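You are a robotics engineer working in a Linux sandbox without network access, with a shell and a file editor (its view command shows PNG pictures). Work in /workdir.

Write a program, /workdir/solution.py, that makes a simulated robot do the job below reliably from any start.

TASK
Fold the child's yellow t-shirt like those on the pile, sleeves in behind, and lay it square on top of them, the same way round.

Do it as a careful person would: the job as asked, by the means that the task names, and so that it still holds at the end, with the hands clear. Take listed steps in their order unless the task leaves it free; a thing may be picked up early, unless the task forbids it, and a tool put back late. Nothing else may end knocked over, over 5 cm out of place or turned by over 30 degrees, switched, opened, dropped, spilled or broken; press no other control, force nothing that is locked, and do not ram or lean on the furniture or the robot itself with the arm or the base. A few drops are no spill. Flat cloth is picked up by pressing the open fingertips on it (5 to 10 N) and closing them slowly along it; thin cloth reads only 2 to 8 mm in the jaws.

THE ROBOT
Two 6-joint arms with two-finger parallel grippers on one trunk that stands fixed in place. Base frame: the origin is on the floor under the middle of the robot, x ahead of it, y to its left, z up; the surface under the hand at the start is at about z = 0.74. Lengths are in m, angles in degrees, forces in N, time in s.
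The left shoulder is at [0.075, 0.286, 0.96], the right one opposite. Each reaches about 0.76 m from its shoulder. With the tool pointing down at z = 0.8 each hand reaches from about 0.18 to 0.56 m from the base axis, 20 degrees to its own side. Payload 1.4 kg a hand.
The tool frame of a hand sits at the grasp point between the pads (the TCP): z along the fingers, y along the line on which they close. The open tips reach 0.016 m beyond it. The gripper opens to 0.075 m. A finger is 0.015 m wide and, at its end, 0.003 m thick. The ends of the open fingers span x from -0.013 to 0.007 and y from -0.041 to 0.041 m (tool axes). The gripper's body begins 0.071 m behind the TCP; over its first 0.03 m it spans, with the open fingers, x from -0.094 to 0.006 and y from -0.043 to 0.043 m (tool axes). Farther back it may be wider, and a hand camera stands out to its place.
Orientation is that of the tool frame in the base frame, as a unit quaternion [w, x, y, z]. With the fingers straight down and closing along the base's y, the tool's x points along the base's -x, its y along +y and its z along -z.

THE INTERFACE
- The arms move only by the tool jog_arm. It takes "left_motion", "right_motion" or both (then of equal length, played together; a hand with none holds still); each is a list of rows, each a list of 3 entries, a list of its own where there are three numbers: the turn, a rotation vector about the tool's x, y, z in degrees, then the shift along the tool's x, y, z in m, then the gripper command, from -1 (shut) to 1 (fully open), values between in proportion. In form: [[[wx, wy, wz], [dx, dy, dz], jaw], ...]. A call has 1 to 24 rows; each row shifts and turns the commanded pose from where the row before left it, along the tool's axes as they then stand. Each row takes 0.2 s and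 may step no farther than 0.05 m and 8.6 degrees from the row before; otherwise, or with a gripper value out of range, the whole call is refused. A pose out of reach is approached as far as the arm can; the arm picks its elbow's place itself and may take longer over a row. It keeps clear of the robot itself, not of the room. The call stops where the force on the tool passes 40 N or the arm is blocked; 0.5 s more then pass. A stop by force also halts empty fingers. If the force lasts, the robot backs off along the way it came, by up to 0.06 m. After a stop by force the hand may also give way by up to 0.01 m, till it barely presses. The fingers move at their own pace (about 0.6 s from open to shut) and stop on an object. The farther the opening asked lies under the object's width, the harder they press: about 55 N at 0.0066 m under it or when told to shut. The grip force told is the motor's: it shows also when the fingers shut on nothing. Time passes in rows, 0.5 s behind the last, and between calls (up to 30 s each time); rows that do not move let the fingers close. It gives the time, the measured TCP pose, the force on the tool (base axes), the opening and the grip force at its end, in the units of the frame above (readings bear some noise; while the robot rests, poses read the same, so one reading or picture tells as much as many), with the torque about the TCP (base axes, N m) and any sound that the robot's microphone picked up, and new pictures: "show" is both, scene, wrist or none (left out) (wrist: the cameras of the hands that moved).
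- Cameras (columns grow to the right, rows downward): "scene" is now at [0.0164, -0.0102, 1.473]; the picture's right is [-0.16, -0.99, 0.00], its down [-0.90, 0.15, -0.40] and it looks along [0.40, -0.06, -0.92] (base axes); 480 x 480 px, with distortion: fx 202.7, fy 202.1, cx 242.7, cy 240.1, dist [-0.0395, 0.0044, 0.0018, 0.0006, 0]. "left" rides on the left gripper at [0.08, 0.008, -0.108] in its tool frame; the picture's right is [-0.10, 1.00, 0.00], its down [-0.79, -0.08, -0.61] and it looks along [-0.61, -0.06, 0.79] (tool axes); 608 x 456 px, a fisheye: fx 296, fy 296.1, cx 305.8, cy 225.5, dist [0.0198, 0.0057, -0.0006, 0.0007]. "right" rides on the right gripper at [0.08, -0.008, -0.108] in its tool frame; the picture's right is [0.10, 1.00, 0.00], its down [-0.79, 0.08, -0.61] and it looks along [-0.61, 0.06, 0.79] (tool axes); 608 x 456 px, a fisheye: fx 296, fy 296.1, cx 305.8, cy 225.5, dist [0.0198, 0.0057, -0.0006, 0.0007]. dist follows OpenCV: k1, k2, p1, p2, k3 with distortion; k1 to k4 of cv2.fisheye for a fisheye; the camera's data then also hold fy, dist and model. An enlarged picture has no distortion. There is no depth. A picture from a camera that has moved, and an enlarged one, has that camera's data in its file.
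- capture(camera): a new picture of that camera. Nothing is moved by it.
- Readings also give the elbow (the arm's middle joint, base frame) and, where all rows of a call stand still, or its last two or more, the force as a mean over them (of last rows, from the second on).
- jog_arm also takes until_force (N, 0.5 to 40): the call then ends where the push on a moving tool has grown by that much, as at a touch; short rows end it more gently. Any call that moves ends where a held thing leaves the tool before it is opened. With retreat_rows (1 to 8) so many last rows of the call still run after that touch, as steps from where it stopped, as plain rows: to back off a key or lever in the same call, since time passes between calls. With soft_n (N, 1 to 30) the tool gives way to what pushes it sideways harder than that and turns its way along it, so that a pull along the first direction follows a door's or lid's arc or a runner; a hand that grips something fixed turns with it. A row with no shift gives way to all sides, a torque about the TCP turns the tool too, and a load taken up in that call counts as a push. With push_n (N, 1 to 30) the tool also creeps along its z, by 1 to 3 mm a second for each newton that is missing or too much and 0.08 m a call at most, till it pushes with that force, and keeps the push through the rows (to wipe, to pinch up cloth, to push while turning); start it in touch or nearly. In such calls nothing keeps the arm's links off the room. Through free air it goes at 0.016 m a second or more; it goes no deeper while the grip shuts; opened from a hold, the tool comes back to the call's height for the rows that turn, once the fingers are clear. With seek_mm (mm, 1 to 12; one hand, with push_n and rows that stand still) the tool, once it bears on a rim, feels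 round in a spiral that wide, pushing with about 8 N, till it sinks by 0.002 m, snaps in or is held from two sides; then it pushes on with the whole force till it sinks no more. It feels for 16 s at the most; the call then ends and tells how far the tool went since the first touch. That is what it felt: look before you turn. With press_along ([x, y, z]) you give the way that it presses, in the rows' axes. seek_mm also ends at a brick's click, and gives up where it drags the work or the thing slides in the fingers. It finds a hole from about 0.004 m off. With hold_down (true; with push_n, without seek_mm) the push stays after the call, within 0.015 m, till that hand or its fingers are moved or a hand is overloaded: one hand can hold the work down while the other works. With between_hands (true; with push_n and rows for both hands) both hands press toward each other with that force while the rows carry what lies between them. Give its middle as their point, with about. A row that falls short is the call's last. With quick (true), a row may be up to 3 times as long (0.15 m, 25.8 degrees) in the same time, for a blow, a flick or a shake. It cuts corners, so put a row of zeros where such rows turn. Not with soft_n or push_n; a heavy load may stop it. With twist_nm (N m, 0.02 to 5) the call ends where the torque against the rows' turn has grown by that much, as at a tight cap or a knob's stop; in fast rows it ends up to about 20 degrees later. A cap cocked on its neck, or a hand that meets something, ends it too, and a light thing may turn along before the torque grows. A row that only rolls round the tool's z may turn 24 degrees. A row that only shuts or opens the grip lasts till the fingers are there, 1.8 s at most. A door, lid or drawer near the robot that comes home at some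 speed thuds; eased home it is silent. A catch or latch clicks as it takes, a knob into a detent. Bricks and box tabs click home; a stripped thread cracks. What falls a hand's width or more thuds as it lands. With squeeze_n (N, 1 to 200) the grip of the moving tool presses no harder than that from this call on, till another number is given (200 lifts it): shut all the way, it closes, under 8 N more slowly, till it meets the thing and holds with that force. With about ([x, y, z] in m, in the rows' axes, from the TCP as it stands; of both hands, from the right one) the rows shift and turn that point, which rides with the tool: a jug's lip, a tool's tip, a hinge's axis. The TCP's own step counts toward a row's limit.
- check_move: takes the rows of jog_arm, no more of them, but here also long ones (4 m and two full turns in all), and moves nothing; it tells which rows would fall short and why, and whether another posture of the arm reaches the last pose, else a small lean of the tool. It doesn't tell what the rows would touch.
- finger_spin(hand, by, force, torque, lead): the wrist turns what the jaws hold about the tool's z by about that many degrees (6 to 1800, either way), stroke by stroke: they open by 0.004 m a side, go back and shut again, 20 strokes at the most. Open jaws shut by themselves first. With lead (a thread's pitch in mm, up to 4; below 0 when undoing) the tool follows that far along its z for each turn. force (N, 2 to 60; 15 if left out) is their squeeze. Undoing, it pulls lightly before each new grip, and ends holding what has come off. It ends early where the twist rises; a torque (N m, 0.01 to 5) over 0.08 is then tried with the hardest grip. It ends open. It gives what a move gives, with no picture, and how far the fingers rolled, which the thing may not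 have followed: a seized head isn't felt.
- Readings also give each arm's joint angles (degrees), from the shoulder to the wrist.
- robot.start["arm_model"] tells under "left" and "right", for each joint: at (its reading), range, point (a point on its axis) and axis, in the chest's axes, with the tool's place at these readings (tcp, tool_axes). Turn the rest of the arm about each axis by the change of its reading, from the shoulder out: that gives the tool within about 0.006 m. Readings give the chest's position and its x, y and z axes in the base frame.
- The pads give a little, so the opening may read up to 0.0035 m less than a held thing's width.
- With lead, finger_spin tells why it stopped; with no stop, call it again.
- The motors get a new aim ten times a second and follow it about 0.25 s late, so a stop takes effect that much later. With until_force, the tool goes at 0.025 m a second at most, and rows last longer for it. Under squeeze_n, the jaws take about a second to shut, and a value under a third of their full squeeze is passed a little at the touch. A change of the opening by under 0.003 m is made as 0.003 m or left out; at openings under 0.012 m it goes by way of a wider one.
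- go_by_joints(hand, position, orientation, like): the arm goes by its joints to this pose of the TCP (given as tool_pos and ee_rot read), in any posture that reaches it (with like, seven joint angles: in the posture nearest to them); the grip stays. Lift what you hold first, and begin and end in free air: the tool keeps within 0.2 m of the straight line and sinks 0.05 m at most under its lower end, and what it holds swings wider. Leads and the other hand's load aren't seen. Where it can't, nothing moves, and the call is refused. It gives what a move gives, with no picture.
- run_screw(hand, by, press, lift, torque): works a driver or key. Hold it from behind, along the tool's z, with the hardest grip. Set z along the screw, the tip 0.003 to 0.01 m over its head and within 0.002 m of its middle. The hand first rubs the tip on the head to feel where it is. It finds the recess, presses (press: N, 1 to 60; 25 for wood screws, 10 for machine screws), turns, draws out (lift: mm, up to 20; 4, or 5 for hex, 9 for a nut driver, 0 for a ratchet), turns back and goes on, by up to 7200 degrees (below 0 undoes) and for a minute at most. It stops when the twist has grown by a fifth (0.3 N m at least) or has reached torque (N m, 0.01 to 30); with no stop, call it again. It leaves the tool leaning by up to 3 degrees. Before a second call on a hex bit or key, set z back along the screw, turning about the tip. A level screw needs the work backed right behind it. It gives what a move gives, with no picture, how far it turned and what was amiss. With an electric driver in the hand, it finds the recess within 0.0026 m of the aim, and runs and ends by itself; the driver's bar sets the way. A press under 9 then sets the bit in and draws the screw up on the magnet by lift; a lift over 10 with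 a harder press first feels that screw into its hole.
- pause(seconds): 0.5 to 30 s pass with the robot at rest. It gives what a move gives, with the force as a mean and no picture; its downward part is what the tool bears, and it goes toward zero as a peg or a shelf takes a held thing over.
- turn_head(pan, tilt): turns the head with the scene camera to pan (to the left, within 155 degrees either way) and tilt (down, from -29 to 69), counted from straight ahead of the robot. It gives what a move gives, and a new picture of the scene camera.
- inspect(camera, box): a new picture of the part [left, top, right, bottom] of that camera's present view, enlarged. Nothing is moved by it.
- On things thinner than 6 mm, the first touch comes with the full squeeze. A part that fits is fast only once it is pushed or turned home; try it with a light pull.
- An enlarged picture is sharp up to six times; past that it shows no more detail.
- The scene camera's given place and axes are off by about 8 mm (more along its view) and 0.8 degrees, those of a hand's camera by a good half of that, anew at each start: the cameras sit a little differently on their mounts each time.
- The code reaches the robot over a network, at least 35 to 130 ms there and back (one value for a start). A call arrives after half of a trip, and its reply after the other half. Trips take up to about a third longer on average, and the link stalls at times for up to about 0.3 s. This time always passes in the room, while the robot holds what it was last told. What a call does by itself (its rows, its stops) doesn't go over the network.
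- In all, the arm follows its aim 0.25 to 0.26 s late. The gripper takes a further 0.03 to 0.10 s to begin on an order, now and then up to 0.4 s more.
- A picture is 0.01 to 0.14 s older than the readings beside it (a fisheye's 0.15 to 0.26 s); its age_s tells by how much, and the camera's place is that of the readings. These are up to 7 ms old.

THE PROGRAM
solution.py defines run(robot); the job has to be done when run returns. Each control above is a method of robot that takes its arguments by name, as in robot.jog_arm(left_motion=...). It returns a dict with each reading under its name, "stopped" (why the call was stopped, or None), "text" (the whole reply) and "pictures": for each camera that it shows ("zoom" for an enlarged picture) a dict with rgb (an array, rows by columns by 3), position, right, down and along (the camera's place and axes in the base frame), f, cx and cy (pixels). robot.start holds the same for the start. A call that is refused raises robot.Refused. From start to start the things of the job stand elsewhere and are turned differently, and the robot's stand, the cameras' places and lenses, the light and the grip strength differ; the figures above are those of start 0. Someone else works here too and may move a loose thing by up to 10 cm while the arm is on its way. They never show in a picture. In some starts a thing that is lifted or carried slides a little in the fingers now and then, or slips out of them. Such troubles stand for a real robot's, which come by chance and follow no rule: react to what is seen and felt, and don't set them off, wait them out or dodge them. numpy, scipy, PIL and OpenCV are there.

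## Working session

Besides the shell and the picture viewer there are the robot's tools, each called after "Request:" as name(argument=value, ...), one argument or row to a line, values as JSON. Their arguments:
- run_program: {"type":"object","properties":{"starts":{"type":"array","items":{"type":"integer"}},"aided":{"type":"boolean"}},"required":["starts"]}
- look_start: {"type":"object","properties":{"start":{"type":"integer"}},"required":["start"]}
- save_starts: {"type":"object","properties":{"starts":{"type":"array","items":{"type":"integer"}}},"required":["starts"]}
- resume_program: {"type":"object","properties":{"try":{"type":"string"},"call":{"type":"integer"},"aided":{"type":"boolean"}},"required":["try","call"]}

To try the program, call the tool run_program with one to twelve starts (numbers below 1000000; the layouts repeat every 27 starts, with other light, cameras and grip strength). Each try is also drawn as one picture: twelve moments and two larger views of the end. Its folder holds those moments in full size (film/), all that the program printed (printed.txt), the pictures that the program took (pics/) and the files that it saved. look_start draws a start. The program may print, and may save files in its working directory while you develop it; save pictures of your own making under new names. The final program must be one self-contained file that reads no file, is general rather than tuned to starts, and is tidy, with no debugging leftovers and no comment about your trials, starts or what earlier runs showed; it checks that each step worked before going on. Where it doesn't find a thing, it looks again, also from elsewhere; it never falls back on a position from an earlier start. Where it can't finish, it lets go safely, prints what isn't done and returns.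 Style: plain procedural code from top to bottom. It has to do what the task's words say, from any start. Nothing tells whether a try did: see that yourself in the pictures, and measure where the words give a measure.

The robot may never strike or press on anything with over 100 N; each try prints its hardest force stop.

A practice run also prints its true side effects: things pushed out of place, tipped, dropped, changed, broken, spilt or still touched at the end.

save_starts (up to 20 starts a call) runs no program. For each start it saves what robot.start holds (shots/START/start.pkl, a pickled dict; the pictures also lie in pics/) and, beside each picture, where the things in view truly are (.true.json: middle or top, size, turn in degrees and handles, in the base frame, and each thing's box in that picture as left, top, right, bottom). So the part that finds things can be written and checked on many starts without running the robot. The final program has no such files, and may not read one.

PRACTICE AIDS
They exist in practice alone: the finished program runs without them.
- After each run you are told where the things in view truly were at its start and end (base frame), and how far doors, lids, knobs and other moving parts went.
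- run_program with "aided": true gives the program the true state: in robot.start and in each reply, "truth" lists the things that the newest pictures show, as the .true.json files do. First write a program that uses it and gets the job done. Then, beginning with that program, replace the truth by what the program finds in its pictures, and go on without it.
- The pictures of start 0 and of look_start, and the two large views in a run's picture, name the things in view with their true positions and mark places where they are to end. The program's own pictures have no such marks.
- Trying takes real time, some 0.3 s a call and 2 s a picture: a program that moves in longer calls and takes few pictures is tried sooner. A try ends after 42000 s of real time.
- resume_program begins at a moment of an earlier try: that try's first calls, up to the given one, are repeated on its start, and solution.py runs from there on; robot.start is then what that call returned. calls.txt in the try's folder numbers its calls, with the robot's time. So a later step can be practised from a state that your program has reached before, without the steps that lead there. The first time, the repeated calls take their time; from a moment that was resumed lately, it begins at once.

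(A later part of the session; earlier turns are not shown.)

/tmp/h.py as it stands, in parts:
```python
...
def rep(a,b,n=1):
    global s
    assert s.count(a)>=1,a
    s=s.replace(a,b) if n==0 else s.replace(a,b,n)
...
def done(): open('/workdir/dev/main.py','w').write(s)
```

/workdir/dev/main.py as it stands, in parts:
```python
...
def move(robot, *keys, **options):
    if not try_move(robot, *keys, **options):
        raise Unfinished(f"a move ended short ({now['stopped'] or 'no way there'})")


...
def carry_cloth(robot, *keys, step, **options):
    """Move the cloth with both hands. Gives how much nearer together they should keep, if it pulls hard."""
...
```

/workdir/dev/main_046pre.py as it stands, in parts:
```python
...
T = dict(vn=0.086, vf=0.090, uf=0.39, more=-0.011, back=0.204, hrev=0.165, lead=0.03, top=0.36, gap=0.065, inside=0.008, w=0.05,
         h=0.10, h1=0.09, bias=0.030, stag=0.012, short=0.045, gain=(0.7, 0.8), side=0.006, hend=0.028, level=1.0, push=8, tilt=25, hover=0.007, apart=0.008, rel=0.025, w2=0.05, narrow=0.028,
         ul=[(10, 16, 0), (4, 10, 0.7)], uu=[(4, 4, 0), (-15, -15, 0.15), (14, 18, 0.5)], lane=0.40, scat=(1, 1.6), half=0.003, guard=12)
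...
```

```bash
cd /workdir; sed -n 330,720p dev/main.py
```

```text
def distances(mask):
    """Distance of each grid cell from the mask's edge, below zero inside."""
    inside, outside = (cv2.distanceTransform(m.astype(np.uint8), cv2.DIST_L2, 0) for m in (mask, ~mask))
    return np.where(mask, 0.5 - inside, outside - 0.5) * CELL


def distance_at(field, xy):
    return map_coordinates(field, np.moveaxis((xy - CORNER) / CELL, -1, 0), order=1, mode="nearest")


def edge_rays(camera, colour):
    """Rays through the edges of a colour. On the shirt, which fingers may hide, only those next to red."""
    masks = colours(camera)
    cloth = cv2.morphologyEx(masks[colour].astype(np.uint8), cv2.MORPH_OPEN, np.ones((5, 5)))
    _, labels, patches, _ = cv2.connectedComponentsWithStats(cloth)
    areas = np.r_[0, patches[1:, cv2.CC_STAT_AREA]]
    cloth = (areas > 0.2 * areas.max())[labels].astype(np.uint8)
    rim = cloth > cv2.erode(cloth, np.ones((3, 3)))
    if colour == "yellow":
        rim &= cv2.dilate(masks["red"].astype(np.uint8), np.ones((15, 15))) > 0
    pixels = np.argwhere(rim)[:, ::-1]
    if len(pixels) < 100:
        return np.zeros((0, 3))
    rays = rays_of(camera, pixels[::1 + len(pixels) // 700])
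    return rays[rays[:, 2] < -0.25]


def pattern_mask(hem, heading):
    outline = hem + np.vstack([PATTERN, PATTERN[-2::-1] * [1, -1]]) @ np.array(axes(heading))
    cells = np.round((outline - CORNER)[:, ::-1] / CELL * 16).astype(np.int32)
    return cv2.fillPoly(np.zeros(GRID.shape[:2], np.uint8), [cells], 1, shift=4) > 0


def find_shirt(camera):
    """The open shirt, by fitting its pattern to the outline in the picture."""
    masks = colours(camera)
    patch = largest(from_above(camera, masks["yellow"], TABLE))
    if patch.sum() * CELL**2 < 0.1:
        return None
    points = meet(np.array(camera["position"]), edge_rays(camera, "yellow"), TABLE)
    points = points[np.abs(distance_at(distances(patch), points)) < 0.008]
    anchor = np.array([0.3, 0.0])
    field = distances(pattern_mask(anchor, 0))

    def misfit(place):
        return distance_at(field, anchor + (points - place[:2]) @ np.array(axes(place[2])).T)

    fits = [least_squares(misfit, [*(GRID[patch].mean(0) - PATTERN[:, 0].max() / 2 * axes(heading)[0]), heading],
                          loss="soft_l1", f_scale=0.003, x_scale=[0.01, 0.01, 2]) for heading in range(-60, 61, 30)]
    best = min(fits, key=lambda fit: fit.cost)
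    if np.percentile(np.abs(best.fun), 80) > 0.012:
        return None
    hem, heading = best.x[:2], best.x[2]
    motif = patch & from_above(camera, masks["red"], TABLE)
    return {"hem": hem, "heading": heading,
            "colour": "yellow", "edges": distances(pattern_mask(hem, heading) & ~motif), "levels": [TABLE]}


def find_strip(camera):
    """The shirt with its sides folded in: its middle line, ends and width."""
    masks, top = colours(camera), TABLE + 0.006
    cloth = largest(from_above(camera, masks["yellow"], top)).astype(np.uint8)
    patch = largest(cv2.morphologyEx(cloth, cv2.MORPH_CLOSE, np.ones((1, 41))))  # the motif may reach an edge
    points = GRID[patch]
    if len(points) * CELL**2 < 0.05:
        return None
    middle = points.mean(0)
    heading = LANE + wrap(bearing(np.linalg.svd(points - middle, full_matrices=False)[2][0]) - LANE, 180)
    along, across = np.array(axes(heading)) @ (points - middle).T
    stations = np.linspace(along.min() + 0.03, along.max() - 0.06, 9)
    sides = np.array([np.percentile(across[np.abs(along - s) < 0.01], [1, 99]) for s in stations])
    slope, offset = np.polyfit(stations, sides.mean(1), 1)
    middle, heading = middle + offset * axes(heading)[1], heading + np.degrees(slope)
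    along = (points - middle) @ axes(heading)[0]
    hem, length = middle + np.percentile(along, 1) * axes(heading)[0], np.ptp(np.percentile(along, [1, 99.9]))
    if length > 0.5:
        return None
    motif = largest(patch & from_above(camera, masks["red"], top))
    return {"hem": hem, "heading": heading, "length": length, "widths": np.ptp(sides, axis=1), "points": points,
            "colour": "yellow", "edges": distances(patch) + BLUR / 2, "motif": distances(motif) - BLUR, "levels": [TABLE, top]}


def footprint(camera, colour, top):
    """Place and size of a folded shirt. The red motif lies at its folded end."""
    masks = colours(camera)
    labels, table = cv2.connectedComponents(masks[colour].astype(np.uint8))[1], largest(masks["red"], hull=True)
    mask = labels == 1 + np.bincount(labels[table], minlength=2)[1:].argmax()

    def cloth_at(z):  # without the table's wooden rim, which is narrow
        seen = from_above(camera, mask, z)
        broad = cv2.morphologyEx(seen.astype(np.uint8), cv2.MORPH_OPEN, np.ones((21, 21))) > 0
        return seen & (broad | from_above(camera, table, z))

    cloth = cloth_at(top)
    patch = largest(cloth, hull=True) & largest(cloth_at(top - 0.014), hull=True)
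    points = GRID[patch]
    if len(points) * CELL**2 < 0.03:
        return None
    dx, dy = np.gradient(cv2.GaussianBlur(patch.astype(float), (0, 0), 3))
    square = np.angle(np.sum((dx + 1j * dy)**4), deg=True) / 4
    to_collar = bearing(GRID[patch & cloth].mean(0) - points.mean(0))
    heading = wrap(to_collar + wrap(square - to_collar, 90))
    frame = np.array(axes(heading))
    low, high = np.percentile(points @ frame.T, [0.5, 99.5], axis=0)
    length, width = high - low + 0.021  # the rounded edges lie outside the flat top
    if length > 0.3 or width > 0.27:
        return None
    return {"place": np.r_[(low + high) / 2 @ frame, heading], "length": length, "width": width,
            "colour": colour, "edges": distances(cloth_at(top - 0.008)), "levels": [top - 0.008]}


def find_pile(camera):
    return footprint(camera, "teal", PILE_TOP)


def find_loaded_pile(camera):
    return footprint(camera, "either", PILE_TOP + 0.008)


def find_packet(camera):
    """The points that the yellow shirt covers on top of the pile."""
    points = GRID[largest(from_above(camera, colours(camera)["yellow"], PILE_TOP + 0.013), hull=True)]
    return {"points": points} if len(points) * CELL**2 > 0.025 else None


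def find_table(camera):
    """Distances from the edge of the table top."""
    return distances(from_above(camera, largest(colours(camera)["red"], hull=True), TABLE))


def look(robot, middle=(0.45, -0.1), radius=0.72):
    """An enlarged scene picture of a stretch of the table."""
    corners = [at(np.add(middle, (dx, dy)), TABLE) for dx in (-0.3, 0.3) for dy in (-radius, radius)]
    pixels = pixels_of(now["scene"], np.array(corners))
    half = min(np.ptp(pixels, axis=0).max() / 2, 239)
    centre = np.clip((pixels.min(0) + pixels.max(0)) / 2, half, 479 - half)
    box = [int(a) for a in (*(centre - half), *(centre + half))]
    return robot.inspect(camera="scene", box=box)["pictures"]["zoom"]


def turn_head(robot, pan, tilt):
    now.update(robot.turn_head(pan=pan, tilt=tilt))
    now["scene"] = now["pictures"]["scene"]


def search(robot, finder, name, *near):
    """Look where the thing should be, then over the whole table from three sides."""
    found = finder(look(robot, *near))
    if found is None:
        for pan, tilt in ((-25, 52), (25, 52), (0, 60)):
            turn_head(robot, pan, tilt)
            found = finder(look(robot)) or found
    if found is None:
        raise Unfinished(f"the {name} can't be made out")
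    return found


def hand_error(robot, hand, garment):
    """How far the hand truly lies from its reading (shift, turn), judged by the garment's
    edges in its own camera. None if they aren't where the scene camera saw them."""
    camera = robot.capture(camera=hand)["pictures"][hand]
    tool, origin, rays = pose(hand)[0], np.array(camera["position"]), edge_rays(camera, garment["colour"])

    def misfit(error, rays):
        turn = Rotation.from_rotvec(error[3:6])
        eye, turned = tool + error[:3] + turn.apply(origin - tool), turn.apply(rays)
        gaps = np.min([distance_at(garment["edges"], meet(eye, turned, z)) for z in garment["levels"]], 0)
        if "motif" in garment:  # it lies on top of the folds, at a height that is found with the rest
            level, head = garment["levels"][-1], np.array(now["scene"]["position"])
            xy = meet(eye, turned, level + 0.004 + error[6])
            inner = distance_at(garment["motif"], xy + (xy - head[:2]) * (0.004 + error[6]) / (head[2] - level))
            gaps = np.where(np.abs(inner) < np.abs(gaps), inner, gaps)
        return gaps * np.abs(rays[:, 2])**1.5 * 1000

    def fit(error):
        usual = np.array([0.012, 0.012, 0.006, 0.05, 0.05, 0.05, 0.006])
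        for gate, scale in ((30, 4), (10, 1.5), (4, 1)):
            near = rays[np.abs(misfit(error, rays)) < gate]
            if len(near) < 80:
                return 0, error
            error = least_squares(lambda e: np.r_[misfit(e, near), np.tile(e / usual, len(near) // 12)], error,
                                  loss="soft_l1", f_scale=scale, x_scale=usual).x
        plausible = np.all(np.abs(error) < 5.5 * usual)
        return plausible * np.mean(np.abs(misfit(error, rays)) < 2.5), error

    if len(rays) < 80:
        return None
    matched, error = max((fit(np.r_[0, y, np.zeros(5)]) for y in (0, -0.035, 0.035)), key=lambda result: result[0])
    return (error[:2], Rotation.from_rotvec(error[3:6]).as_matrix()) if matched > 0.5 else None


def error_over_pile(robot, hand, pile):
    """Like hand_error, and kept for later."""
    error = hand_error(robot, hand, pile)
    if error:
        now[hand + "_errors"].append((error[0], bearing(error[1][:, 0])))
    return error


def usual_error(hand):
    """The mean of the hand's errors over the pile, in place and heading."""
    shifts, yaws = zip(*now[hand + "_errors"] or [(np.zeros(2), 0)])
    return np.mean(shifts, 0), swung(np.mean(yaws))


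# ---------------------------------------------------------------- cloth

def pinch(robot, grips, rolls, inward):
    """Press the open fingertips on the cloth and close them, till both its layers are held. rolls are the
    sideways leans that bring each hand's fingertips truly level. At an edge, each new try goes farther inward."""
    opening = PINCH
    for attempt in range(4):
        high, low = {}, {}
        for hand, (xy, yaw, tilt) in grips.items():
            level = tipped(np.clip(rolls[hand], -7, 7), yaw + 90) @ aim(yaw, tilt)
            xy = xy - attempt * inward * axes(yaw)[1]
            high[hand], low[hand] = ((at(xy, TABLE + above) - level @ TIP, level, opening) for above in (0.035, 0.012))
        move(robot, high)
        move(robot, high, low, step=0.03)
        before = {hand: pose(hand) for hand in grips}
        down = -np.mean([turn[2] for _, turn in before.values()], axis=0)
        rows = [row(w) for w in [opening] * 5 + list(np.linspace(opening, 0, 4))]
        if not jog(robot, dict.fromkeys(grips, rows), push_n=8 + min(attempt, 2), press_along=down.tolist()):
            set_jaws(robot, grips, 0)
        least = BOTH_LAYERS if attempt < 3 else EMPTY
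        grips = {hand: grips[hand] for hand in grips if not least <= now[hand + "_grip_width"] < 0.015}
        if not grips:
            return
        set_jaws(robot, grips, opening)
        if not inward:
            opening = min(opening + 0.008, FULL)
            for hand in grips:  # a hand is drawn toward the finger that bears harder: raise that one
                rolls[hand] += np.clip((pose(hand)[0] - before[hand][0]) @ before[hand][1][:, 1] * 400, -4, 4)
    raise Unfinished("the fingers get no hold of the cloth")


def take(robot, garment, wanted, retreat, likely=None, inward=0.0, back=0.0):
    """Take hold as wanted, {hand: (xy, yaw, tilt)}. Gives {hand: (true xy, yaw, the hand's shift from its
    reading)}, or None if the garment isn't where it was seen and no shift is likely."""
    grips = within_reach(wanted, dict.fromkeys(wanted, 0), retreat)
    reach_over(robot, {hand: tips_at(hand, at(xy - back * axes(yaw)[0], TABLE + 0.08), aim(yaw, tilt), PINCH)
                       for hand, (xy, yaw, tilt) in grips.items()})
    shifts, skews = {}, {}
    for hand in wanted:
        shifts[hand], skews[hand] = hand_error(robot, hand, garment) or (likely, np.eye(3))
        if shifts[hand] is None:
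            return None
    grips = within_reach(wanted, shifts, retreat)
    rolls = {hand: -np.degrees(np.arcsin(skews[hand][2, :2] @ axes(yaw)[1])) for hand, (_, yaw, _) in grips.items()}
    pinch(robot, grips, rolls, inward)
    return {hand: (xy + shifts[hand], yaw, shifts[hand]) for hand, (xy, yaw, _) in grips.items()}


def carry_cloth(robot, *keys, step, **options):
    """Move the cloth with both hands. Gives how much nearer together they should keep, if it pulls hard."""
    move(robot, *keys, step=step, **options)
    if min(now[hand + "_grip_width"] for hand in HANDS) < EMPTY:
        raise Unfinished("the shirt slipped out of the fingers")
    between = pose("left")[0] - pose("right")[0]
    span, asked = np.linalg.norm(between), np.linalg.norm(keys[-1]["left"][0] - keys[-1]["right"][0])
    pull = np.subtract(now["right_force"], now["left_force"]) @ between / span / 2
    return max(asked - span, 0) + 0.004 * (pull - 1.5) if pull > 2 else 0


def wipe_right(robot, shirt, length):
    """Slide the open shirt to the right, the fingertips pressed on its right side."""
    along, across = axes(shirt["heading"])
    wanted = {"right": (shirt["hem"] + 0.17 * along - 0.125 * across, shirt["heading"], 0)}
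    xy, yaw, tilt = within_reach(wanted, {"right": 0}, -0.01 * along)["right"]
    turn, opening = aim(yaw, tilt), 0.02
    high, low = ({"right": (at(xy, TABLE + above) - turn @ TIP, turn, opening)} for above in (0.08, 0.012))
    reach_over(robot, high)
    move(robot, low, step=0.03)
    turn, stroke = pose("right")[1], at(length * axes(shirt["heading"] - 85)[0], 0)
    rows = [row(opening)] * 5 + [row(opening, shift=turn.T @ stroke / 8)] * 8
    jog(robot, {"right": rows}, push_n=6, press_along=(-turn[2]).tolist())
    move(robot, {"right": (pose("right")[0] + 0.06 * UP, turn, opening)})
    stand_aside(robot)


def too_far_left(xy, heading):
    """By how much, with some to spare, for the right hand to pinch there square to a heading."""
    turns = [aim(heading, tilt) for tilt in range(-15, 44, 2)]
    for beyond in np.arange(0, 0.08, 0.01):
        if any(in_reach("right", at(xy + [0, 0.045 - beyond], TABLE) - turn @ TIP, turn) for turn in turns):
            break
    return beyond


def take_hem(robot):
    """Take the open shirt with the right hand where its left fold line meets the hem. Gives the shirt and the hold."""
    wipes = 0
    for _ in range(6):
        shirt = search(robot, find_shirt, "open yellow shirt")
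        along, across = axes(shirt["heading"])
        spot = shirt["hem"] + 0.035 * along + FOLD_LINE * across
        beyond = too_far_left(spot, shirt["heading"])
        if beyond > 0.025 + 0.02 * wipes:  # pinched askew, the hem wouldn't fold straight
            wipe_right(robot, shirt, beyond + 0.005)
            wipes += 1
            continue
        held = take(robot, shirt, {"right": (spot, shirt["heading"], 0)}, 0.005 * along)
        if held:
            return shirt, held
        stand_aside(robot)
    raise Unfinished("the shirt isn't where it was seen")


def take_fold_line(robot):
    """Take the open shirt at both ends of its left fold line. Gives the shirt and the holds."""
    shirt, held = take_hem(robot)
    heading, (along, across) = shirt["heading"], axes(shirt["heading"])
    hem_spot, yaw, shift = held["right"]
    spot, turn = shirt["hem"] + 0.39 * along + (FOLD_LINE + 0.004) * across, aim(heading, 41)
    # A shirt that lies too far for the left hand is drawn nearer, in line with its middle so that it doesn't turn.
    draws = np.outer(np.arange(0, 0.075, 0.01), axes(heading + 156)[0])
    draw = next((d for d in draws if in_reach("left", at(spot + d, TABLE) - turn @ TIP, turn)), draws[-1])
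    shirt["edges"] = np.roll(shirt["edges"], np.round(draw / CELL).astype(int), (0, 1))
    position = pose("right")[0] + at(draw, 0.04)
    keys = [reaching("right", position - 0.015 * UP, pose("right")[1], 0)] if draw.any() else []
    # The right wrist leans out of the left arm's way.
    keys.append(reaching("right", position + at(0.015 * (along - across), 0), aim(yaw, 30, 90), 0))
    move(robot, *[{"right": key} for key in keys], step=0.03)
    held = take(robot, shirt, {"left": (spot + draw, heading, 33)}, -0.01 * along, likely=shift)
    return shirt, held | {"right": (hem_spot + draw, yaw, shift)}


def fold_sleeves(robot):
    """Lift the shirt by its left fold line and lay it crosswise as a strip, sleeves behind."""
    shirt, held = take_fold_line(robot)
    span = np.linalg.norm(held["left"][0] - held["right"][0]) + 0.004
    swing = {hand: held[hand][1] - shirt["heading"] for hand in HANDS}
    lane_left = axes(LANE)[1]
    leftward = np.clip((held["left"][2] - held["right"][2])[1] / 2, -0.005, 0.02)  # evens out the arms' reach
    end = np.array([max(0.40, shirt["hem"][0] + 0.075), 0.027 + leftward]) + FOLD_LINE * lane_left

    def hold(xy, heading, height, tilt=20, extra=0.0, opening=0.0):
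        """The right hand at xy, the left one along the heading, and by extra higher and farther out."""
        along, across = axes(heading)
        return {"right": reaching("right", at(xy, TABLE + height), aim(heading + swing["right"]), opening),
                "left": reaching("left", at(xy + span * along - extra * across, TABLE + height + extra),
                                 aim(heading + swing["left"], tilt), opening)}

    def over_lane(out, height, extra=0.0, opening=0.0):
        return hold(end - out * lane_left, LANE, height, extra=extra, opening=opening)

    first, top = -0.03, 0.36                   # how far out and how high the hanging shirt starts
    out, turning, extra = 0.204, 0.165, -0.011  # and where the hands turn back
    heading = shirt["heading"] + 17
    start = held["left"][0] - (span + 0.03) * axes(heading)[0]
    lift = [hold(start, heading, 0.10, 33), hold(np.array([0.25, start[1] / 2 - 0.04]), 25, 0.2, 33),
            hold(np.array([0.26, -0.08]), 35, 0.31, 33), hold(np.array([0.27, -0.09]), 50, 0.35, 30),
            hold(np.array([0.29, -0.04]), 70, top, 25), over_lane(first, top)]
    span -= carry_cloth(robot, *lift, step=0.035)
    span = min(span, np.linalg.norm(pose("left")[0] - pose("right")[0]) - 0.002)
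    # Going out lays down the lower sleeve; coming back covers it and turns the other one under.
    keys = [over_lane(first + (out - first) * s, top + (turning - top) * s, extra * s) for s in (1 / 3, 2 / 3, 1)]
    span -= carry_cloth(robot, *keys, step=0.033)
    for shares in ((0.25, 0.5), (0.75, 1)):
        keys = [over_lane(out + (0.02 - out) * s, turning + (0.035 - turning) * s, extra * (1 - s)) for s in shares]
        if shares[-1] == 1:
            keys.append(over_lane(0, 0.028))
        span -= carry_cloth(robot, *keys, step=0.03)
    set_jaws(robot, HANDS, 0.03)
    move(robot, over_lane(-0.02, 0.045, opening=0.03), over_lane(-0.025, 0.12, opening=0.03))
    stand_aside(robot)


def look_at_strip(robot):
    return search(robot, find_strip, "shirt with its sleeves folded in", (0.4, 0.2), 0.36)


def shifts_over_pile(robot, pile):
    """How far each hand truly lies from its reading when it is over the pile's folded end."""
    heading, (along, across) = pile["place"][2], axes(pile["place"][2])
    views = {"right": (-0.10 * along + 0.07 * across, aim(heading, TILT)),
             "left": (-0.04 * along - 0.06 * across, aim(heading - 205))}
    shifts = {}
    for hand, (xy, turn) in views.items():
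        reach_over(robot, {hand: tips_at(hand, at(pile["place"][:2] + xy, PILE_TOP + 0.10), turn, PINCH)})
        shifts[hand] = (error_over_pile(robot, hand, pile) or usual_error(hand))[0]
        stand_aside(robot)
    return shifts


def take_middle(robot):
    """Take the strip by both edges halfway along it. Gives the strip and the holds."""
    likely = None
    for _ in range(3):
        strip = look_at_strip(robot)
```

```bash
cd /workdir; sed -n 720,1070p dev/main.py
```

```text
        strip = look_at_strip(robot)
        heading, (along, across) = strip["heading"], axes(strip["heading"])
        middle = strip["hem"] + (strip["length"] / 2 + 0.03) * along
        band = strip["points"][np.abs((strip["points"] - middle) @ along) < 0.012] - middle
        low, high = np.percentile(band @ across, [1, 99])
        wanted = {"left": (middle - STAGGER * along + (low + 0.008) * across, heading - 180, TILT),
                  "right": (middle + STAGGER * along + (high - 0.008) * across, heading, TILT)}
        held = take(robot, strip, wanted, -0.005 * along, likely=likely, inward=0.009, back=0.03)
        if held:
            return strip, held
        likely = np.zeros(2)
        stand_aside(robot)
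    raise Unfinished("the strip isn't where it was seen")


def trailing(robot, pile, level):
    """How far to the left of the pile's middle line the shoulders of the drawn shirt trail."""
    camera = look(robot, pile["place"][:2] + 0.1 * axes(pile["place"][2])[0], 0.3)
    points = GRID[largest(from_above(camera, colours(camera)["yellow"], level))] - pile["place"][:2]
    if len(points) * CELL**2 < 0.01:
        return 0
    along, across = np.array(axes(pile["place"][2])) @ points.T
    far, near = np.percentile(across[np.abs(along - np.percentile(along, 99.5) + 0.048) < 0.022], [1, 99])
    return near - max(near - far, 0.172) / 2  # the left arm may hide the far edge


def fold_onto_pile(robot, pile):
    """Draw the strip's middle over its hem onto the pile, low enough for the side folds to stay shut."""
    end_shift = shifts_over_pile(robot, pile)
    strip, held = take_middle(robot)
    tips = {hand: fingertips(hand)[:2] + held[hand][2] for hand in HANDS}
    half = abs((tips["right"] - tips["left"]) @ axes(strip["heading"])[1]) / 2 + 0.003
    leeway = lead = 0
    start = (held["left"][0] + held["right"][0]) / 2
    end = pile["place"][:2] + [0.045 - pile["length"] / 2, 0.006] @ np.array(axes(pile["place"][2]))
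    way = np.linalg.norm(end - start)

    def hold(gone, height, apart=0.0, opening=0.0):
        def blend(first, last):
            return first + (last - first) * gone / way

        # Drawn with the hands nearer together, the side folds don't flare out behind them.
        spread = half + apart - 0.028 * np.interp(gone, [0, 0.05, way - 0.105, way - 0.045], [0, 1, 1, 0])
        lean = {"right": np.clip(700 * (0.08 - spread), 8, 26) + leeway,  # keeps the wrists apart
                "left": -np.clip(700 * (0.056 - spread), 0, 15)}
        key, heading = {}, blend(strip["heading"], pile["place"][2])
        for hand in HANDS:
            aside = [blend(STAGGER, -0.003) + lead / 2, spread] @ np.array(axes(heading))
            xy = blend(start, end) - SIDE[hand] * aside - blend(held[hand][2], end_shift[hand])
            droop = 0.09 * max(np.linalg.norm(xy - shoulder(hand)[:2]) - 0.39, 0)
            yaw = held[hand][1] + heading - strip["heading"]
            turn = tipped(lean[hand], heading - 90) @ aim(yaw, TILT)
            position, turn, _ = tips_at(hand, at(xy, TABLE + height + droop), turn, opening, toward=yaw)
            position[2] = max(position[2], PILE_TOP + 0.07 - (turn @ EYE)[2])  # the camera clears the pile
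            key[hand] = position, turn, opening
        return key

    high, low = 0.10, PILE_TOP - TABLE + 0.028
    stages = ([(0.05, 0.055), (0.09, 0.07), (0.17, 0.09), (0.25, high)], [(way - 0.17, high), (way - 0.105, high)],
              [(way - 0.075, high - 0.005), (way - 0.045, high - 0.012)], [(way - 0.022, low + 0.01), (way, low)])
    for number, stage in enumerate(stages):
        # The hand that leads draws the shoulders over to its side.
        if number == 2:
            lead = np.clip(0.7 * (trailing(robot, pile, PILE_TOP + 0.003) - 0.012), -0.02, 0.02)
        elif number == 3:
            lead = np.clip(lead + 0.8 * (trailing(robot, pile, PILE_TOP + 0.013) - 0.003), -0.028, 0.028)
        try:
            half -= carry_cloth(robot, *[hold(*point) for point in stage], step=0.025) / 2
        except Unfinished:  # the wrists may have met: lean farther and go on
            leeway += 10
            position, turn = pose("right")
            move(robot, {"right": (position, tipped(10, LANE - 90) @ turn, 0)})
            carry_cloth(robot, hold(*stage[-1]), step=0.025)
    # The fingers stroke their pleats outward as they open.
    set_jaws(robot, HANDS, 0.013)
    move(robot, hold(way, low - 0.004, 0.014, 0.016), hold(way, low, 0.022, 0.025), hold(way, low + 0.08, 0.026, 0.025), step=0.02)
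    stand_aside(robot)


def packet_offset(robot, pile):
    """How far the worst edge of the folded shirt lies from that of the pile under it."""
    packet = search(robot, find_packet, "folded shirt", pile["place"][:2], 0.3)
    points = (packet["points"] - pile["place"][:2]) @ np.array(axes(pile["place"][2])).T
    edges = np.percentile(points, [0.2, 99.8], axis=0)
    return np.abs(edges - np.outer([-0.5, 0.5], [pile["length"], pile["width"]])).max()


# ---------------------------------------------------------------- the pile

def curvature(face):
    """Of the pile's outline, per metre. A face is given as the heading of a push on it, from the pile's own."""
    return np.select([face == 0, face == 180], [4, 7], 1)


def slid(place, face, offset, length, veer=0.75):
    """Where a push leaves the pile. It slides square to the face pushed, veering with
    its curve, and turns with the push's offset to the left of its middle."""
    x, y, heading = place
    turn = np.degrees(-offset * length / GYRATION**2)
    course = heading + face + turn / 2 - np.degrees(veer * offset * curvature(face))
    dx, dy = length * np.sinc(turn / 360) * axes(course)[0]
    return x + dx, y + dy, heading + turn


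def contact(size, place, face, offset):
    """The point on the pile's face at which it is pushed."""
    along, across = axes(place[2] + face)
    dx, dy = offset * across - np.where(face % 180, size["width"], size["length"]) / 2 * along
    return place[0] + dx, place[1] + dy


def pushers(undercuts):
    """Ways of holding a hand to push along the base's x, as (cost, hand, turn, opening), best first.
    With an undercut only the tips touch the pile, at its lowest shirt. Spread fingers keep its heading."""
    ways = []
    for hand in HANDS:
        for upright, leaned, extra in undercuts:
            ways.append((1 + extra, hand, aim(180, -upright), FULL))
            ways += [(1 + extra + abs(lean) / 150, hand, tipped(lean, 90) @ aim(180, -leaned), 0) for lean in (20, -20, 38, -38)]
    return sorted(ways, key=lambda way: way[0] - 3 * way[3])


def chart_pushers(ways, free):
    """For each of SPOTS and each heading in steps of 10 degrees, a bit for each way
    of holding a hand that can push from there."""
    chart = np.zeros((*SPOTS.shape[:2], 36), np.int64)
    for i in range(36):
        along = axes(10 * i)[0]
        room = free(SPOTS - 0.04 * along, 0.015, 0.015)
        tips = np.c_[SPOTS[room] - 0.015 * along, np.full(room.sum(), TABLE + 0.006)]
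        for bit, (_, hand, turn, _) in enumerate(ways):
            turn = swung(10 * i) @ turn
            position = tips - turn @ TIP
            clear = position[:, 0] + (BODY @ turn[0]).min() - 0.025 * max(along[0], 0) > STAND
            chart[room, i] |= (clear & in_reach(hand, position, turn, 104)).astype(np.int64) << bit
    return chart


def pushes_from(place, size, ways, chart, count):
    """A range of pushes from a place, or from arrays of places. Gives the pushes (way, face, offset,
    length), their costs, and their outcomes (how sure, and the cell of PLACES where they end)."""
    face, share, length = np.meshgrid([0, 90, 180, 270], np.linspace(-1, 1, count),
                                      np.r_[0, np.linspace(0.11, 0.46, 2 * count)**2], indexing="ij")
    offset = share * (np.where(face % 180, size["length"], size["width"]) / 2 - 0.042)
    after = slid(place, face, offset, length)
    i, j = (np.clip(np.round((a - low) / (5 * CELL)).astype(int), 0, most - 1)
            for a, low, most in zip(contact(size, after, face, offset * 0.85), CORNER, chart.shape))
    bits = np.bitwise_and.accumulate(chart[i, j, np.round((after[2] + face) / 10).astype(int) % 36], -1)
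    way = np.frexp(bits & -bits * (length > 0))[1] - 1  # the best of those that serve all along the push; -1 for none
    cost, spread = np.array([(way[0], way[3]) for way in ways] + [(HOPELESS, 0)], np.float32).T
    doubt = length / np.where(spread[way] > 0, np.where(face % 180, 0.14, 0.08), 0.045)
    cells = [np.clip((a - low) / step, 0, most - 1)
             for a, low, step, most in zip(after, PLACES[0, 0, 0], PLACE_STEP, PLACES.shape)]
    return (way, face, offset, length), cost[way] + 2 * length + doubt**2 / 6, [np.minimum(doubt, 2), *cells]


def plan_pushes(size, ways, chart, room, misfit, noise):
    """The cost still to be expected after a push aimed at each of PLACES, for three grades of doubt."""
    moves = []
    for x, y, heading in np.moveaxis(PLACES, (2, 3), (0, 1)):
        _, cost, cells = pushes_from((x[:, :1, None, None, None], y[:1, :, None, None, None], heading[0, 0]), size, ways, chart, 7)
        index = np.ravel_multi_index([np.round(c).astype(int) for c in cells], (3, *room.shape))
        moves.append((cost.astype(np.float16), index.astype(np.int32)))
    value = np.minimum(misfit(PLACES), HOPELESS)
    for sweep in range(11):
        value = np.where(room, value, HOPELESS).astype(np.float32)
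        expected = np.array([gaussian_filter(value, [0.004, 0.004, 2.3] / PLACE_STEP * scatter * noise, mode="constant", cval=HOPELESS)
                             for scatter in (1, 1.5, 2.8)])
        value = np.minimum(value, np.dstack([(cost + expected.take(index)).min((2, 3, 4)) for cost, index in moves]))
    return expected


def push_pile(robot, size, pile, way, face, offset, length, error):
    """Make one push, given the hand's error or None to have it measured. Tells whether the push was
    "made" or "hindered", or that the pile stayed "unseen": it isn't where the scene camera saw it."""
    hand, turn, opening = way
    shift, skew = error or (np.zeros(2), np.eye(3))
    aside, bulge = offset * (0.75 if opening else 1), curvature(face)

    def key(gone, height, ahead=0.0):
        place = slid(pile["place"], face, offset, max(gone, 0), veer=0)
        ahead += min(gone, 0) - (0.009 if opening else 0.003) + bulge * aside**2 / 2 + 0.005 * (face == 180)
        xy = np.array(contact(size, place, face, aside)) + ahead * axes(place[2] + face)[0] - shift
        facing = skew.T @ swung(place[2] + face - np.degrees(bulge * aside)) @ turn
        position, facing, _ = tips_at(hand, at(xy, height), facing, opening, most=20)
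        position[0] = max(position[0], STAND - 0.008 - (BODY @ facing[0]).min())
        return {hand: (position, facing, opening)}

    try:
        reach_over(robot, key(-0.04, TABLE + 0.11) if error else key(0, TABLE + 0.125, 0.03))
    except Unfinished:
        return "hindered"
    error = error or error_over_pile(robot, hand, pile)
    if not error:
        return "unseen"
    shift, skew = error
    for behind in (0.04, 0.065):
        # The tips feel for the table, twice, since the joints' friction can feign a touch.
        # If they land on the pile, they try farther back.
        made = try_move(robot, key(-behind, TABLE + 0.09), key(-behind, TABLE + 0.02), step=0.03)
        for force in (6, 5)[:2 * made]:
            jog(robot, rows_through([key(-behind, TABLE - 0.02)], 0.004), until_force=force)
        made = made and fingertips(hand)[2] < TABLE + 0.018
        if made or not try_move(robot, key(-behind, TABLE + 0.09)):
            break
    # They ride just above it, below the second shirt, and higher if they catch. Each stage
    # starts from the measured pose, which takes up the arm's lag.
    height = min(fingertips(hand)[2], TABLE + 0.007) + 0.007
    stops = [-behind, *np.linspace(-0.015, length - 0.008, 2 + int(length / 0.06)), length]
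    for begin, end in zip(stops, stops[1:]):
        keys = [key(gone, height) for gone in np.linspace(begin, end, 3 + int((end - begin) / 0.018))[1:]]
        made = made and (jog(robot, rows_through(keys, 0.03), until_force=12) or bool(now["stopped"]))
        if now["stopped"] or (begin < -0.02 and now[hand + "_force"][2] > 4):
            height += 0.003
    position, turn = pose(hand)
    back = -0.025 * axes(slid(pile["place"], face, offset, length)[2] + face)[0]
    back[0] = max(back[0], 0.29 - position[0])
    try_move(robot, *[{hand: reaching(hand, position + at(back, up), turn, opening, most=20)} for up in (0.012, 0.11)])
    return "made" if made else "hindered"


def look_at_pile(robot, expected):
    """Where the pile lies, allowing for how askew the yellow shirt lies on it."""
    pile = search(robot, find_loaded_pile if now["loaded"] else find_pile, "pile", expected[:2], 0.3)
    pile["place"][2] -= now["askew"][2]
    pile["place"][:2] -= now["askew"][:2] @ np.array(axes(pile["place"][2]))
    return pile


def slide_pile(robot, home, pile, misfit, strip=None):
    """Push the pile, looking after each push, till another isn't worth its cost. Gives where it then lies."""
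    table = find_table(look(robot))

    def free(xy, from_edge, from_strip):
        return (distance_at(table, xy) < -from_edge) & (not strip or distance_at(strip["edges"], xy) > from_strip)

    ways, noise = (pushers(LOADED_LEANS), 1.6) if now["loaded"] else (pushers(BARE_LEANS), 1)
    chart = chart_pushers(ways, free)
    room = np.dstack([free(PLACES[:, :, 0, :2], 0.05, 0.15)] * PLACES.shape[2])
    expected = plan_pushes(home, ways, chart, room, misfit, noise)
    result, slack, twists = None, 0.0, {}  # what pushes lack in length and overdo in turn is learnt as they go
    for _ in range(20):
        pushes, cost, outcomes = pushes_from(pile["place"], home, ways, chart, 15)
        cost = cost + map_coordinates(expected, outcomes, order=1)
        if misfit(pile["place"]) < min(cost.min(), 8) or cost.min() >= HOPELESS:
            break
        way, face, offset, length = (a.flat[cost.argmin()] for a in pushes)
        _, hand, turn, opening = ways[way]
        kind = face, offset > 0, opening
        # The yellow shirt's soft outline is no gauge for the hand's error.
        error = usual_error(hand) if now["loaded"] or result == "unseen" else None
        result = push_pile(robot, home, pile, (hand, swung(-twists.get(kind, 0)) @ turn, opening), face, offset, length + slack, error)
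        stand_aside(robot)
        aimed = np.array(slid(pile["place"], face, offset, length * (result != "unseen")))
        pile = look_at_pile(robot, aimed)
        lacking = (aimed - pile["place"])[:2] @ axes(aimed[2] + face)[0]
        home["touched"] = home["touched"] or result != "unseen"
        if not home["touched"]:  # where someone else has put it is where it belongs
            home.update(pile)
        elif result == "made" and abs(lacking) < 0.025:
            slack = np.clip(slack + 0.4 * lacking, -0.008, 0.015)
            if opening:
                twists[kind] = np.clip(twists.get(kind, 0) + 0.6 * (pile["place"][2] - aimed[2]), -12, 12)
        elif result != "unseen" and lacking > length / 2:
            # That hand can't push from here: plan anew without it.
            near = np.linalg.norm(SPOTS - contact(home, pile["place"], face, offset), axis=-1) < 0.04
            alike = np.abs(wrap(10 * np.arange(36) - pile["place"][2] - face)) < 25
            chart[near[..., None] & alike] &= sum(1 << bit for bit, other in enumerate(ways) if other[1] != hand)
            expected = plan_pushes(home, ways, chart, room, misfit, noise)
    if misfit(pile["place"]) > 20:
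        raise Unfinished("the pile doesn't come to its place")
    return pile


def bring_pile(robot, home, strip):
    """Bring the pile into the strip's line, its collar end a little below the hem."""
    along, across = axes(strip["heading"])
    goal = np.r_[strip["hem"] - (T['gap'] + home["length"] / 2) * along, strip["heading"]]

    def misfit(places):
        off = places - goal
        aside = off[..., :2] @ across + np.radians(off[..., 2]) * home["length"] / 2
        return 2 * np.linalg.norm([off[..., :2] @ along / 0.025, aside / 0.011, off[..., 2] / 8], axis=0)**4

    return slide_pile(robot, home, home, misfit, strip)


def return_pile(robot, home, pile):
    """Slide the pile, the yellow shirt on it, back to where it stood, the same way round.
    Gives by how much its outline has grown on the way."""
    def misfit(places):
        return 2 * np.linalg.norm((places - home["place"]) / [0.027, 0.027, 19], axis=-1)**4

    now["loaded"] = True
    before = look_at_pile(robot, pile["place"])
    off = before["place"] - pile["place"]
    now["askew"] = np.clip([*(np.array(axes(pile["place"][2])) @ off[:2]), off[2]], [-0.015, -0.015, -12], [0.015, 0.015, 12])
    before = look_at_pile(robot, pile["place"])
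    after = slide_pile(robot, home, before, misfit)
    return max(after["length"] - before["length"], after["width"] - before["width"])


# ---------------------------------------------------------------- the job

def let_go(robot):
    """Lower whatever the hands hold, open them and take them away."""
    holding = [hand for hand in HANDS if now[hand + "_asked"] == 0 and now[hand + "_grip_width"] > EMPTY]
    if holding:
        drop = max(min(fingertips(hand)[2] for hand in holding) - PILE_TOP - 0.03, 0)
        try_move(robot, {hand: (pose(hand)[0] - drop * UP, pose(hand)[1], 0) for hand in holding}, until_force=12)
        set_jaws(robot, holding, 0.03)
    try_move(robot, {hand: (pose(hand)[0] + 0.06 * UP, pose(hand)[1], now[hand + "_asked"]) for hand in HANDS})
    stand_aside(robot)


def run(robot):
    now.update(robot.start, left_asked=FULL, right_asked=FULL, left_errors=[], right_errors=[], loaded=False, askew=np.zeros(3))
    left_to_do = "the shirt isn't folded and isn't on the pile"
    try:
        turn_head(robot, 0, 60)
        stand_aside(robot)
        fold_sleeves(robot)
        strip = look_at_strip(robot)
        if not (0.12 < strip["widths"].min() and strip["widths"].max() < 0.23 and 0.38 < strip["length"] < 0.48):
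            raise Unfinished("the sides didn't fold in evenly")

        left_to_do = "the shirt isn't halved and on the pile, and the pile may be out of its place"
        home = search(robot, find_pile, "pile", (0.42, -0.45), 0.36) | {"touched": False}
        pile = bring_pile(robot, home, strip)
        fold_onto_pile(robot, pile)
        offset = packet_offset(robot, pile)
        if offset > 0.08:
            raise Unfinished("the shirt didn't come to lie on the pile")

        left_to_do = "the pile isn't back in its place"
        offset = max(offset, return_pile(robot, home, pile))
        if offset > 0.025:
            print(f"Not done: the shirt is on the pile, but an edge is {100 * offset:.1f} cm off.")
        else:
            print("Done: the shirt is folded and lies square on the pile.")
    except (Unfinished, robot.Refused) as trouble:
        print(f"Not done: {left_to_do} ({trouble}).")
        try:
            let_go(robot)
        except robot.Refused as refusal:
            print(f"The hands could not be taken away ({refusal}).")
```

```bash
cd /workdir; cat dev/wrap.py; cat dev/h.py; cat dev/mk.py; cat dev/dry2.py
```

```text
# ---- dev wrapper
import sys, time, traceback
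np.set_printoptions(precision=3, suppress=True, linewidth=200)
T0 = time.time()
def note(*a):
    with open('log.txt', 'a') as f: print(*a, file=f)
class Proxy:
    def __init__(s, r): s.r = r; s.start = r.start; s.Refused = r.Refused; s.n = 0
    def __getattr__(s, name):
        def call(**k):
            f = sys._getframe(1); names = []
            while f and f.f_code.co_name != 'run': names.append(f.f_code.co_name); f = f.f_back
            names = [a for a in names if a not in ('jog', 'try_move', 'move', '<dictcomp>', 'w')]
            before = {h: pose(h) for h in HANDS}
            r = getattr(s.r, name)(**k); s.n += 1
            t = f"#{s.n} {name} {'<'.join(names[:3])} t={r.get('time_s')} real={time.time()-T0:.0f}" + (f" STOP={r['stopped']}" if r.get('stopped') else '')
            if name == 'pause': t += ''.join(f"\n     {h[0]} p={np.array(r[h+'_tool_pos'])} F={r[h+'_force']} q={r[h+'_joint angles']} rot={r[h+'_ee_rot']}" for h in HANDS)
            if name == 'jog_arm':
                for h in HANDS:
                    if h + '_motion' not in k: continue
                    p, R = before[h]
                    for w, d, j in k[h + '_motion']: p = p + R @ d; R = R @ Rotation.from_rotvec(w, degrees=True).as_matrix()
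                    q = np.array(r[h + '_tool_pos'])
                    t += f"\n     {h[0]} p={q} e={((q-p)*1000).round()} rot={np.degrees(Rotation.from_matrix(Rotation.from_quat(np.roll(r[h+'_ee_rot'],-1)).as_matrix()@R.T).as_rotvec()).round()} F={r[h+'_force']} w={r[h+'_grip_width']*1000:.1f}"
                if 'short' in r['text']: t += '\n     TEXT ' + ' | '.join(l for l in r['text'].split('\n') if 'short' in l)[:300]
            note(t); return r
        return call
def spy(name, show):
    f = globals()[name]
    def w(*a, **k):
        r = f(*a, **k); note('   >', name, show(r, a)); return r
    globals()[name] = w
brief = lambda r, a: r and {k: np.round(v, 3).tolist() for k, v in r.items() if k not in ('edges', 'points', 'levels', 'colour')}
for _n in ('find_shirt', 'find_strip', 'find_pile', 'find_loaded_pile'): spy(_n, brief)
spy('hand_error', lambda r, a: (a[1], 'ok' if r else 'BAD', now.get('fit') and ((now['fit'][1][:3]*1000).round(), np.degrees(now['fit'][1][3:]).round(1), np.round(now['fit'][2:], 2))))
def _pp(r, a):
    size, pile, way, face, offset, length = a[1:7]; f = way[1][:, 2]
    length -= now['slack']; now['last'] = pile['place'].copy(), face, offset, length
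    return r, f"{way[0][0]}{'w' if way[2] else ''}({np.degrees(np.arcsin(f[0])):.0f},{np.degrees(np.arcsin(f[1])):.0f})@{face:.0f}/{offset*100:.0f}/{length*100:.1f}{now['slack']*1000:+.0f}t{now['twist']:+.0f}"
spy('push_pile', _pp)
def _lp(r, a):
    if 'last' not in now: return r['place']
    p, face, off, L = now.pop('last'); want = slid(p, face, off, L); e = r['place'] - want
    return r['place'], 'err n,t,deg', (np.array(axes(want[2] + face)) @ e[:2] * 1000).round(), round(e[2], 1)
spy('look_at_pile', _lp)
spy('packet_offset', lambda r, a: round(r, 3))
spy('return_pile', lambda r, a: round(r, 3))
import pickle
_he = hand_error
def hand_error(robot, hand, garment):
    r = _he(robot, hand, garment)
    return r
_fp = fold_onto_pile
def above(robot, place):
    for side in (1,):
        reach_over(robot, {'right': tips_at('right', at(place[:2] - 0.0 * axes(place[2])[0], 0.95), aim(place[2] - 45, -20), FULL)})
        robot.capture(camera='right')
    stand_aside(robot)
def fold_onto_pile(robot, pile):
    _fp(robot, pile)
job = run
def run(robot):
    n = which(robot); T.update(VAR.get(n, {})); note('variant', n, VAR.get(n))
    robot = Proxy(robot)
    try: job(robot)
    except Exception as e:
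        note('FAIL', traceback.format_exc()[-900:]); print('FAIL', e)
    try: look(robot, (0.42, -0.35), 0.45)
    except Exception: pass
    note('END', now['time_s'], round(time.time() - T0))
spy('trailing', lambda r, a: round(r, 4))
spy('carry_cloth', lambda r, a: round(r, 4))
_rp = return_pile
def return_pile(robot, home, pile):
    return 0 if T.get('stop') else _rp(robot, home, pile)
s=open('/workdir/dev/main.py').read()
def rep(a,b,n=1):
    global s
    assert s.count(a)>=1,a
    s=s.replace(a,b) if n==0 else s.replace(a,b,n)
def between(a,b,new):
    global s
    i=s.index(a); j=s.index(b,i); s=s[:i]+new+s[j:]
def done(): open('/workdir/dev/main.py','w').write(s)
import sys,pickle,glob
sig={}
for f in glob.glob('shots/*/start.pkl'):
    d=pickle.load(open(f,'rb')); sig[tuple(d['left_tool_pos'][:2]+d['right_tool_pos'][:2])]=int(f.split('/')[1])
src=''.join(open(f).read() for f in sys.argv[1:])
src+=f"\nSIG={sig}\ndef which(robot):\n    d=robot.start; k=np.array(d['left_tool_pos'][:2]+d['right_tool_pos'][:2])\n    return min((np.abs(np.array(a)-k).sum(),b) for a,b in SIG.items())[1]\n"
open('solution.py','w').write(src)
# dry run of dev/main.py with ideal perception; optional probe output
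import sys,pickle,json,os,traceback,numpy as np
sys.path.insert(0,'/workdir/dev')
from scipy.spatial.transform import Rotation as Rot
from geo import truthof,trueframe
from ik import ik
import main as M
np.set_printoptions(precision=3,suppress=True,linewidth=170)
def homeof(n):
    for k in range(n%27,330,27):
        if os.path.exists(f'/workdir/shots/{k}'):
            t=truthof(k).get('folded teal t-shirt')
            if t: return np.array(t['centre'][:2]),t['yaw']+90
    return {0:(np.array([0.41,-0.52]),10),26:(np.array([0.55,-0.45]),0)}.get(n,(np.array([0.45,-0.55]),0))
CALLS=[]; RNG=np.random.default_rng(len(sys.argv))
class Fake:
    class Refused(Exception): pass
    def __init__(s,n):
        s.start=pickle.load(open(f'/workdir/shots/{n}/start.pkl','rb')); s.r=dict(s.start,text=''); s.n=0; s.num=n; s.bad=[]
    def jog_arm(s,**k):
        r=dict(s.r); s.n+=1; rows=[]
        f=sys._getframe(1); names=[]
        while f: names.append(f.f_code.co_name); f=f.f_back
        tag='/'.join([a for a in names if a not in('jog','try_move','move','carry_cloth','<module>','run','dry')][:2])
        n=len(k.get('left_motion') or k['right_motion']); assert 1<=n<=24
        for i in range(n):
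            for h in ['left','right']:
                if h+'_motion' not in k: continue
                q=r[h+'_ee_rot']; R=Rot.from_quat([q[1],q[2],q[3],q[0]]); p=np.array(r[h+'_tool_pos'])
                w,d,j=k[h+'_motion'][i]
                assert np.linalg.norm(w)<8.6 and np.linalg.norm(d)<0.05 and -1<=j<=1,(w,d,j)
                p=p+R.apply(d); R=R*Rot.from_rotvec(w,degrees=True)
                a,dd=ik(h,p,R.as_matrix())
                if dd>0.5155 or abs(a[3])>88 or abs(a[5])>118 or a[2]>175 or not 2<a[4]<178: s.bad.append(f'{s.n} {tag} {h} {p.round(3)} {a.round(0)} {dd:.3f}')
                q=R.as_quat(); r[h+'_ee_rot']=[q[3],*q[:3]]; r[h+'_tool_pos']=p.tolist(); r[h+'_grip_width']=max(0.0035,(j+1)*0.0375)
            if i%4==3 or i==n-1: rows.append([np.round(r[h+x],4).tolist() for h in('left','right') for x in('_tool_pos','_ee_rot')])
        CALLS.append((s.num,tag,rows))
        r['time_s']+=n*0.2+0.6; s.r=r; return r
    def turn_head(s,**k): return s.r
    def pause(s,**k): return s.r
M.trailing=lambda *a:RNG.uniform(-0.03,0.04)
push=M.push_pile
def dry(n,verbose=False):
    f=Fake(n); c,u,v=trueframe(truthof(n)['yellow t-shirt']); mid,hd=homeof(n); P={'place':np.r_[mid,hd],'length':0.229,'width':0.189}; ops=[]
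    hem=np.array([max(M.T['lane'],c[0]+0.075)-0.012,0.005]); a,b=M.axes(M.LANE); d=M.GRID-hem
    pts=hem+np.stack(np.mgrid[0:0.43:0.004,-0.07:0.071:0.005],-1).reshape(-1,2)@np.array([a,b])
    strip=(d@a>0)&(d@a<0.43)&(abs(d@b)<0.095); table=(M.GRID[...,0]>c[0]-0.03)&(M.GRID[...,1]>mid[1]-0.2); st=[]
    M.look=lambda *a:None; M.find_table=lambda _:M.distances(table)
    def search(robot,finder,name,*near):
        if finder is M.find_shirt: return {'hem':c,'heading':M.bearing(u),'edges':np.zeros((480,860))}
        if finder is M.find_strip: return {'hem':hem,'heading':M.LANE,'length':0.43,'widths':np.full(9,0.17),'points':pts,'edges':M.distances(strip)}
        if finder is M.find_packet: return {'points':P['place'][:2]+np.array([[-.11,-.09],[.11,.09]])@np.array(M.axes(P['place'][2]))}
        return dict(P,place=P['place'].copy())
    def pp(robot,size,pile,way,face,offset,length,likely):
        push(robot,size,pile,way,face,offset,length,likely); P['place']=np.array(M.slid(P['place'],face,offset,length)); ops.append(f"{way[0][0]}{P['place'].round(2)}"); return "made"
    M.search=search; M.push_pile=pp; M.hand_error=lambda *a:(RNG.uniform(-1,1,2)*0.02*('-e' in sys.argv),Rot.from_rotvec(RNG.uniform(-1,1,3)*0.06*('-e' in sys.argv)).as_matrix())
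    try: M.run(f); e=''
    except M.Unfinished as x: e='UNFINISHED '+str(x)
    print(n,mid.round(2),round(hd),'t',round(f.r['time_s']),'bad',len(f.bad),e,' '.join(ops) if verbose else len(ops))
    seen=set()
    for b in f.bad:
        k=b.split()[0]
        if k not in seen: seen.add(k); print('     ',b)
if __name__=='__main__':
    args=[a for a in sys.argv[1:] if a[0]!='-']
    for n in map(int,args) if args else range(27): dry(n,'-v' in sys.argv)
    if '-p' in sys.argv:
        CALLS=[c for c in CALLS if '-s' not in sys.argv or any(a in c[1] for a in('take','sleeves'))]
        open('/workdir/solution.py','w').write(open('/workdir/dev/lib0.py').read()+f"\nCALLS={CALLS}\n"+'''
def run(robot):
    init(robot); bad=0
    def P(p,q): return (p,Rot.from_quat([q[1],q[2],q[3],q[0]]).as_matrix())
    for i,(n,tag,rows) in enumerate(CALLS):
        if i and CALLS[i-1][0]==n: rows=CALLS[i-1][2][-1:]+rows
        r0=rows[0]; rows=[[[0.3,0.45,1.0],[0,0,1,0],[0.3,-0.3,1.0],[0,0,1,0]],[[0.3,0.45,1.0],[0,0,1,0],r0[2],r0[3]]]+rows
        ks=[dict(left=P(r[0],r[1]),right=P(r[2],r[3])) for r in rows]
        try: t=check(robot,*ks)['text']
        except Exception as e: t='short ERR '+str(e)
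        if 'short' in t: bad+=1; note(n,i,tag,len(ks),t[:330],'\\n     ',[(r[0],r[2]) for r in rows])
    note('bad',bad,'of',len(CALLS))
''')
```

```bash
cd /workdir; python3 - <<'E'
exec(open('/workdir/dev/h.py').read())
rep("(T['gap'] + home","(0.065 + home")
rep("def carry_cloth(robot, *keys, step, **options):","def carry_cloth(robot, *keys, step):")
rep("    move(robot, *keys, step=step, **options)\n    if min(now","    move(robot, *keys, step=step)\n    if min(now")
rep('''    """Take hold as wanted, {hand: (xy, yaw, tilt)}. Gives {hand: (true xy, yaw, the hand's shift from its
    reading)}, or None if the garment isn't where it was seen and no shift is likely."""''',
'''    """Take hold as wanted, {hand: (xy, yaw, tilt)}, or moved by the retreat where that is out of reach.
    Each hand first looks at the garment from above its spot, or by back behind it, to learn its shift
    from its reading; the likely shift stands in where the look tells nothing. Gives
    {hand: (true xy, yaw, shift)}, or None if the garment isn't where it was seen and no shift is likely."""''')
done()
E
awk 'length>120{print FILENAME": "FNR": "$0}' dev/main.py; grep -n "T\[" dev/main.py; python3 -m pyflakes dev/main.py 2>&1 | head
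```

```text
dev/main.py: 246:         halfway[hand] = reaching(hand, at(position[:2] - 0.4 * outward + [0.1, 0], 0.95), aim(bearing(outward)), opening)
dev/main.py: 410:             "colour": "yellow", "edges": distances(patch) + BLUR / 2, "motif": distances(motif) - BLUR, "levels": [TABLE, top]}
dev/main.py: 797:     move(robot, hold(way, low - 0.004, 0.014, 0.016), hold(way, low, 0.022, 0.025), hold(way, low + 0.08, 0.026, 0.025), step=0.02)
dev/main.py: 840:             ways += [(1 + extra + abs(lean) / 150, hand, tipped(lean, 90) @ aim(180, -leaned), 0) for lean in (20, -20, 38, -38)]
dev/main.py: 882:         _, cost, cells = pushes_from((x[:, :1, None, None, None], y[:1, :, None, None, None], heading[0, 0]), size, ways, chart, 7)
dev/main.py: 888:         expected = np.array([gaussian_filter(value, [0.004, 0.004, 2.3] / PLACE_STEP * scatter * noise, mode="constant", cval=HOPELESS)
dev/main.py: 973:         result = push_pile(robot, home, pile, (hand, swung(-twists.get(kind, 0)) @ turn, opening), face, offset, length + slack, error)
dev/main.py: 1018:     now["askew"] = np.clip([*(np.array(axes(pile["place"][2])) @ off[:2]), off[2]], [-0.015, -0.015, -12], [0.015, 0.015, 12])
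dev/main.py: 1038:     now.update(robot.start, left_asked=FULL, right_asked=FULL, left_errors=[], right_errors=[], loaded=False, askew=np.zeros(3))
python3.13: No module named pyflakes
```

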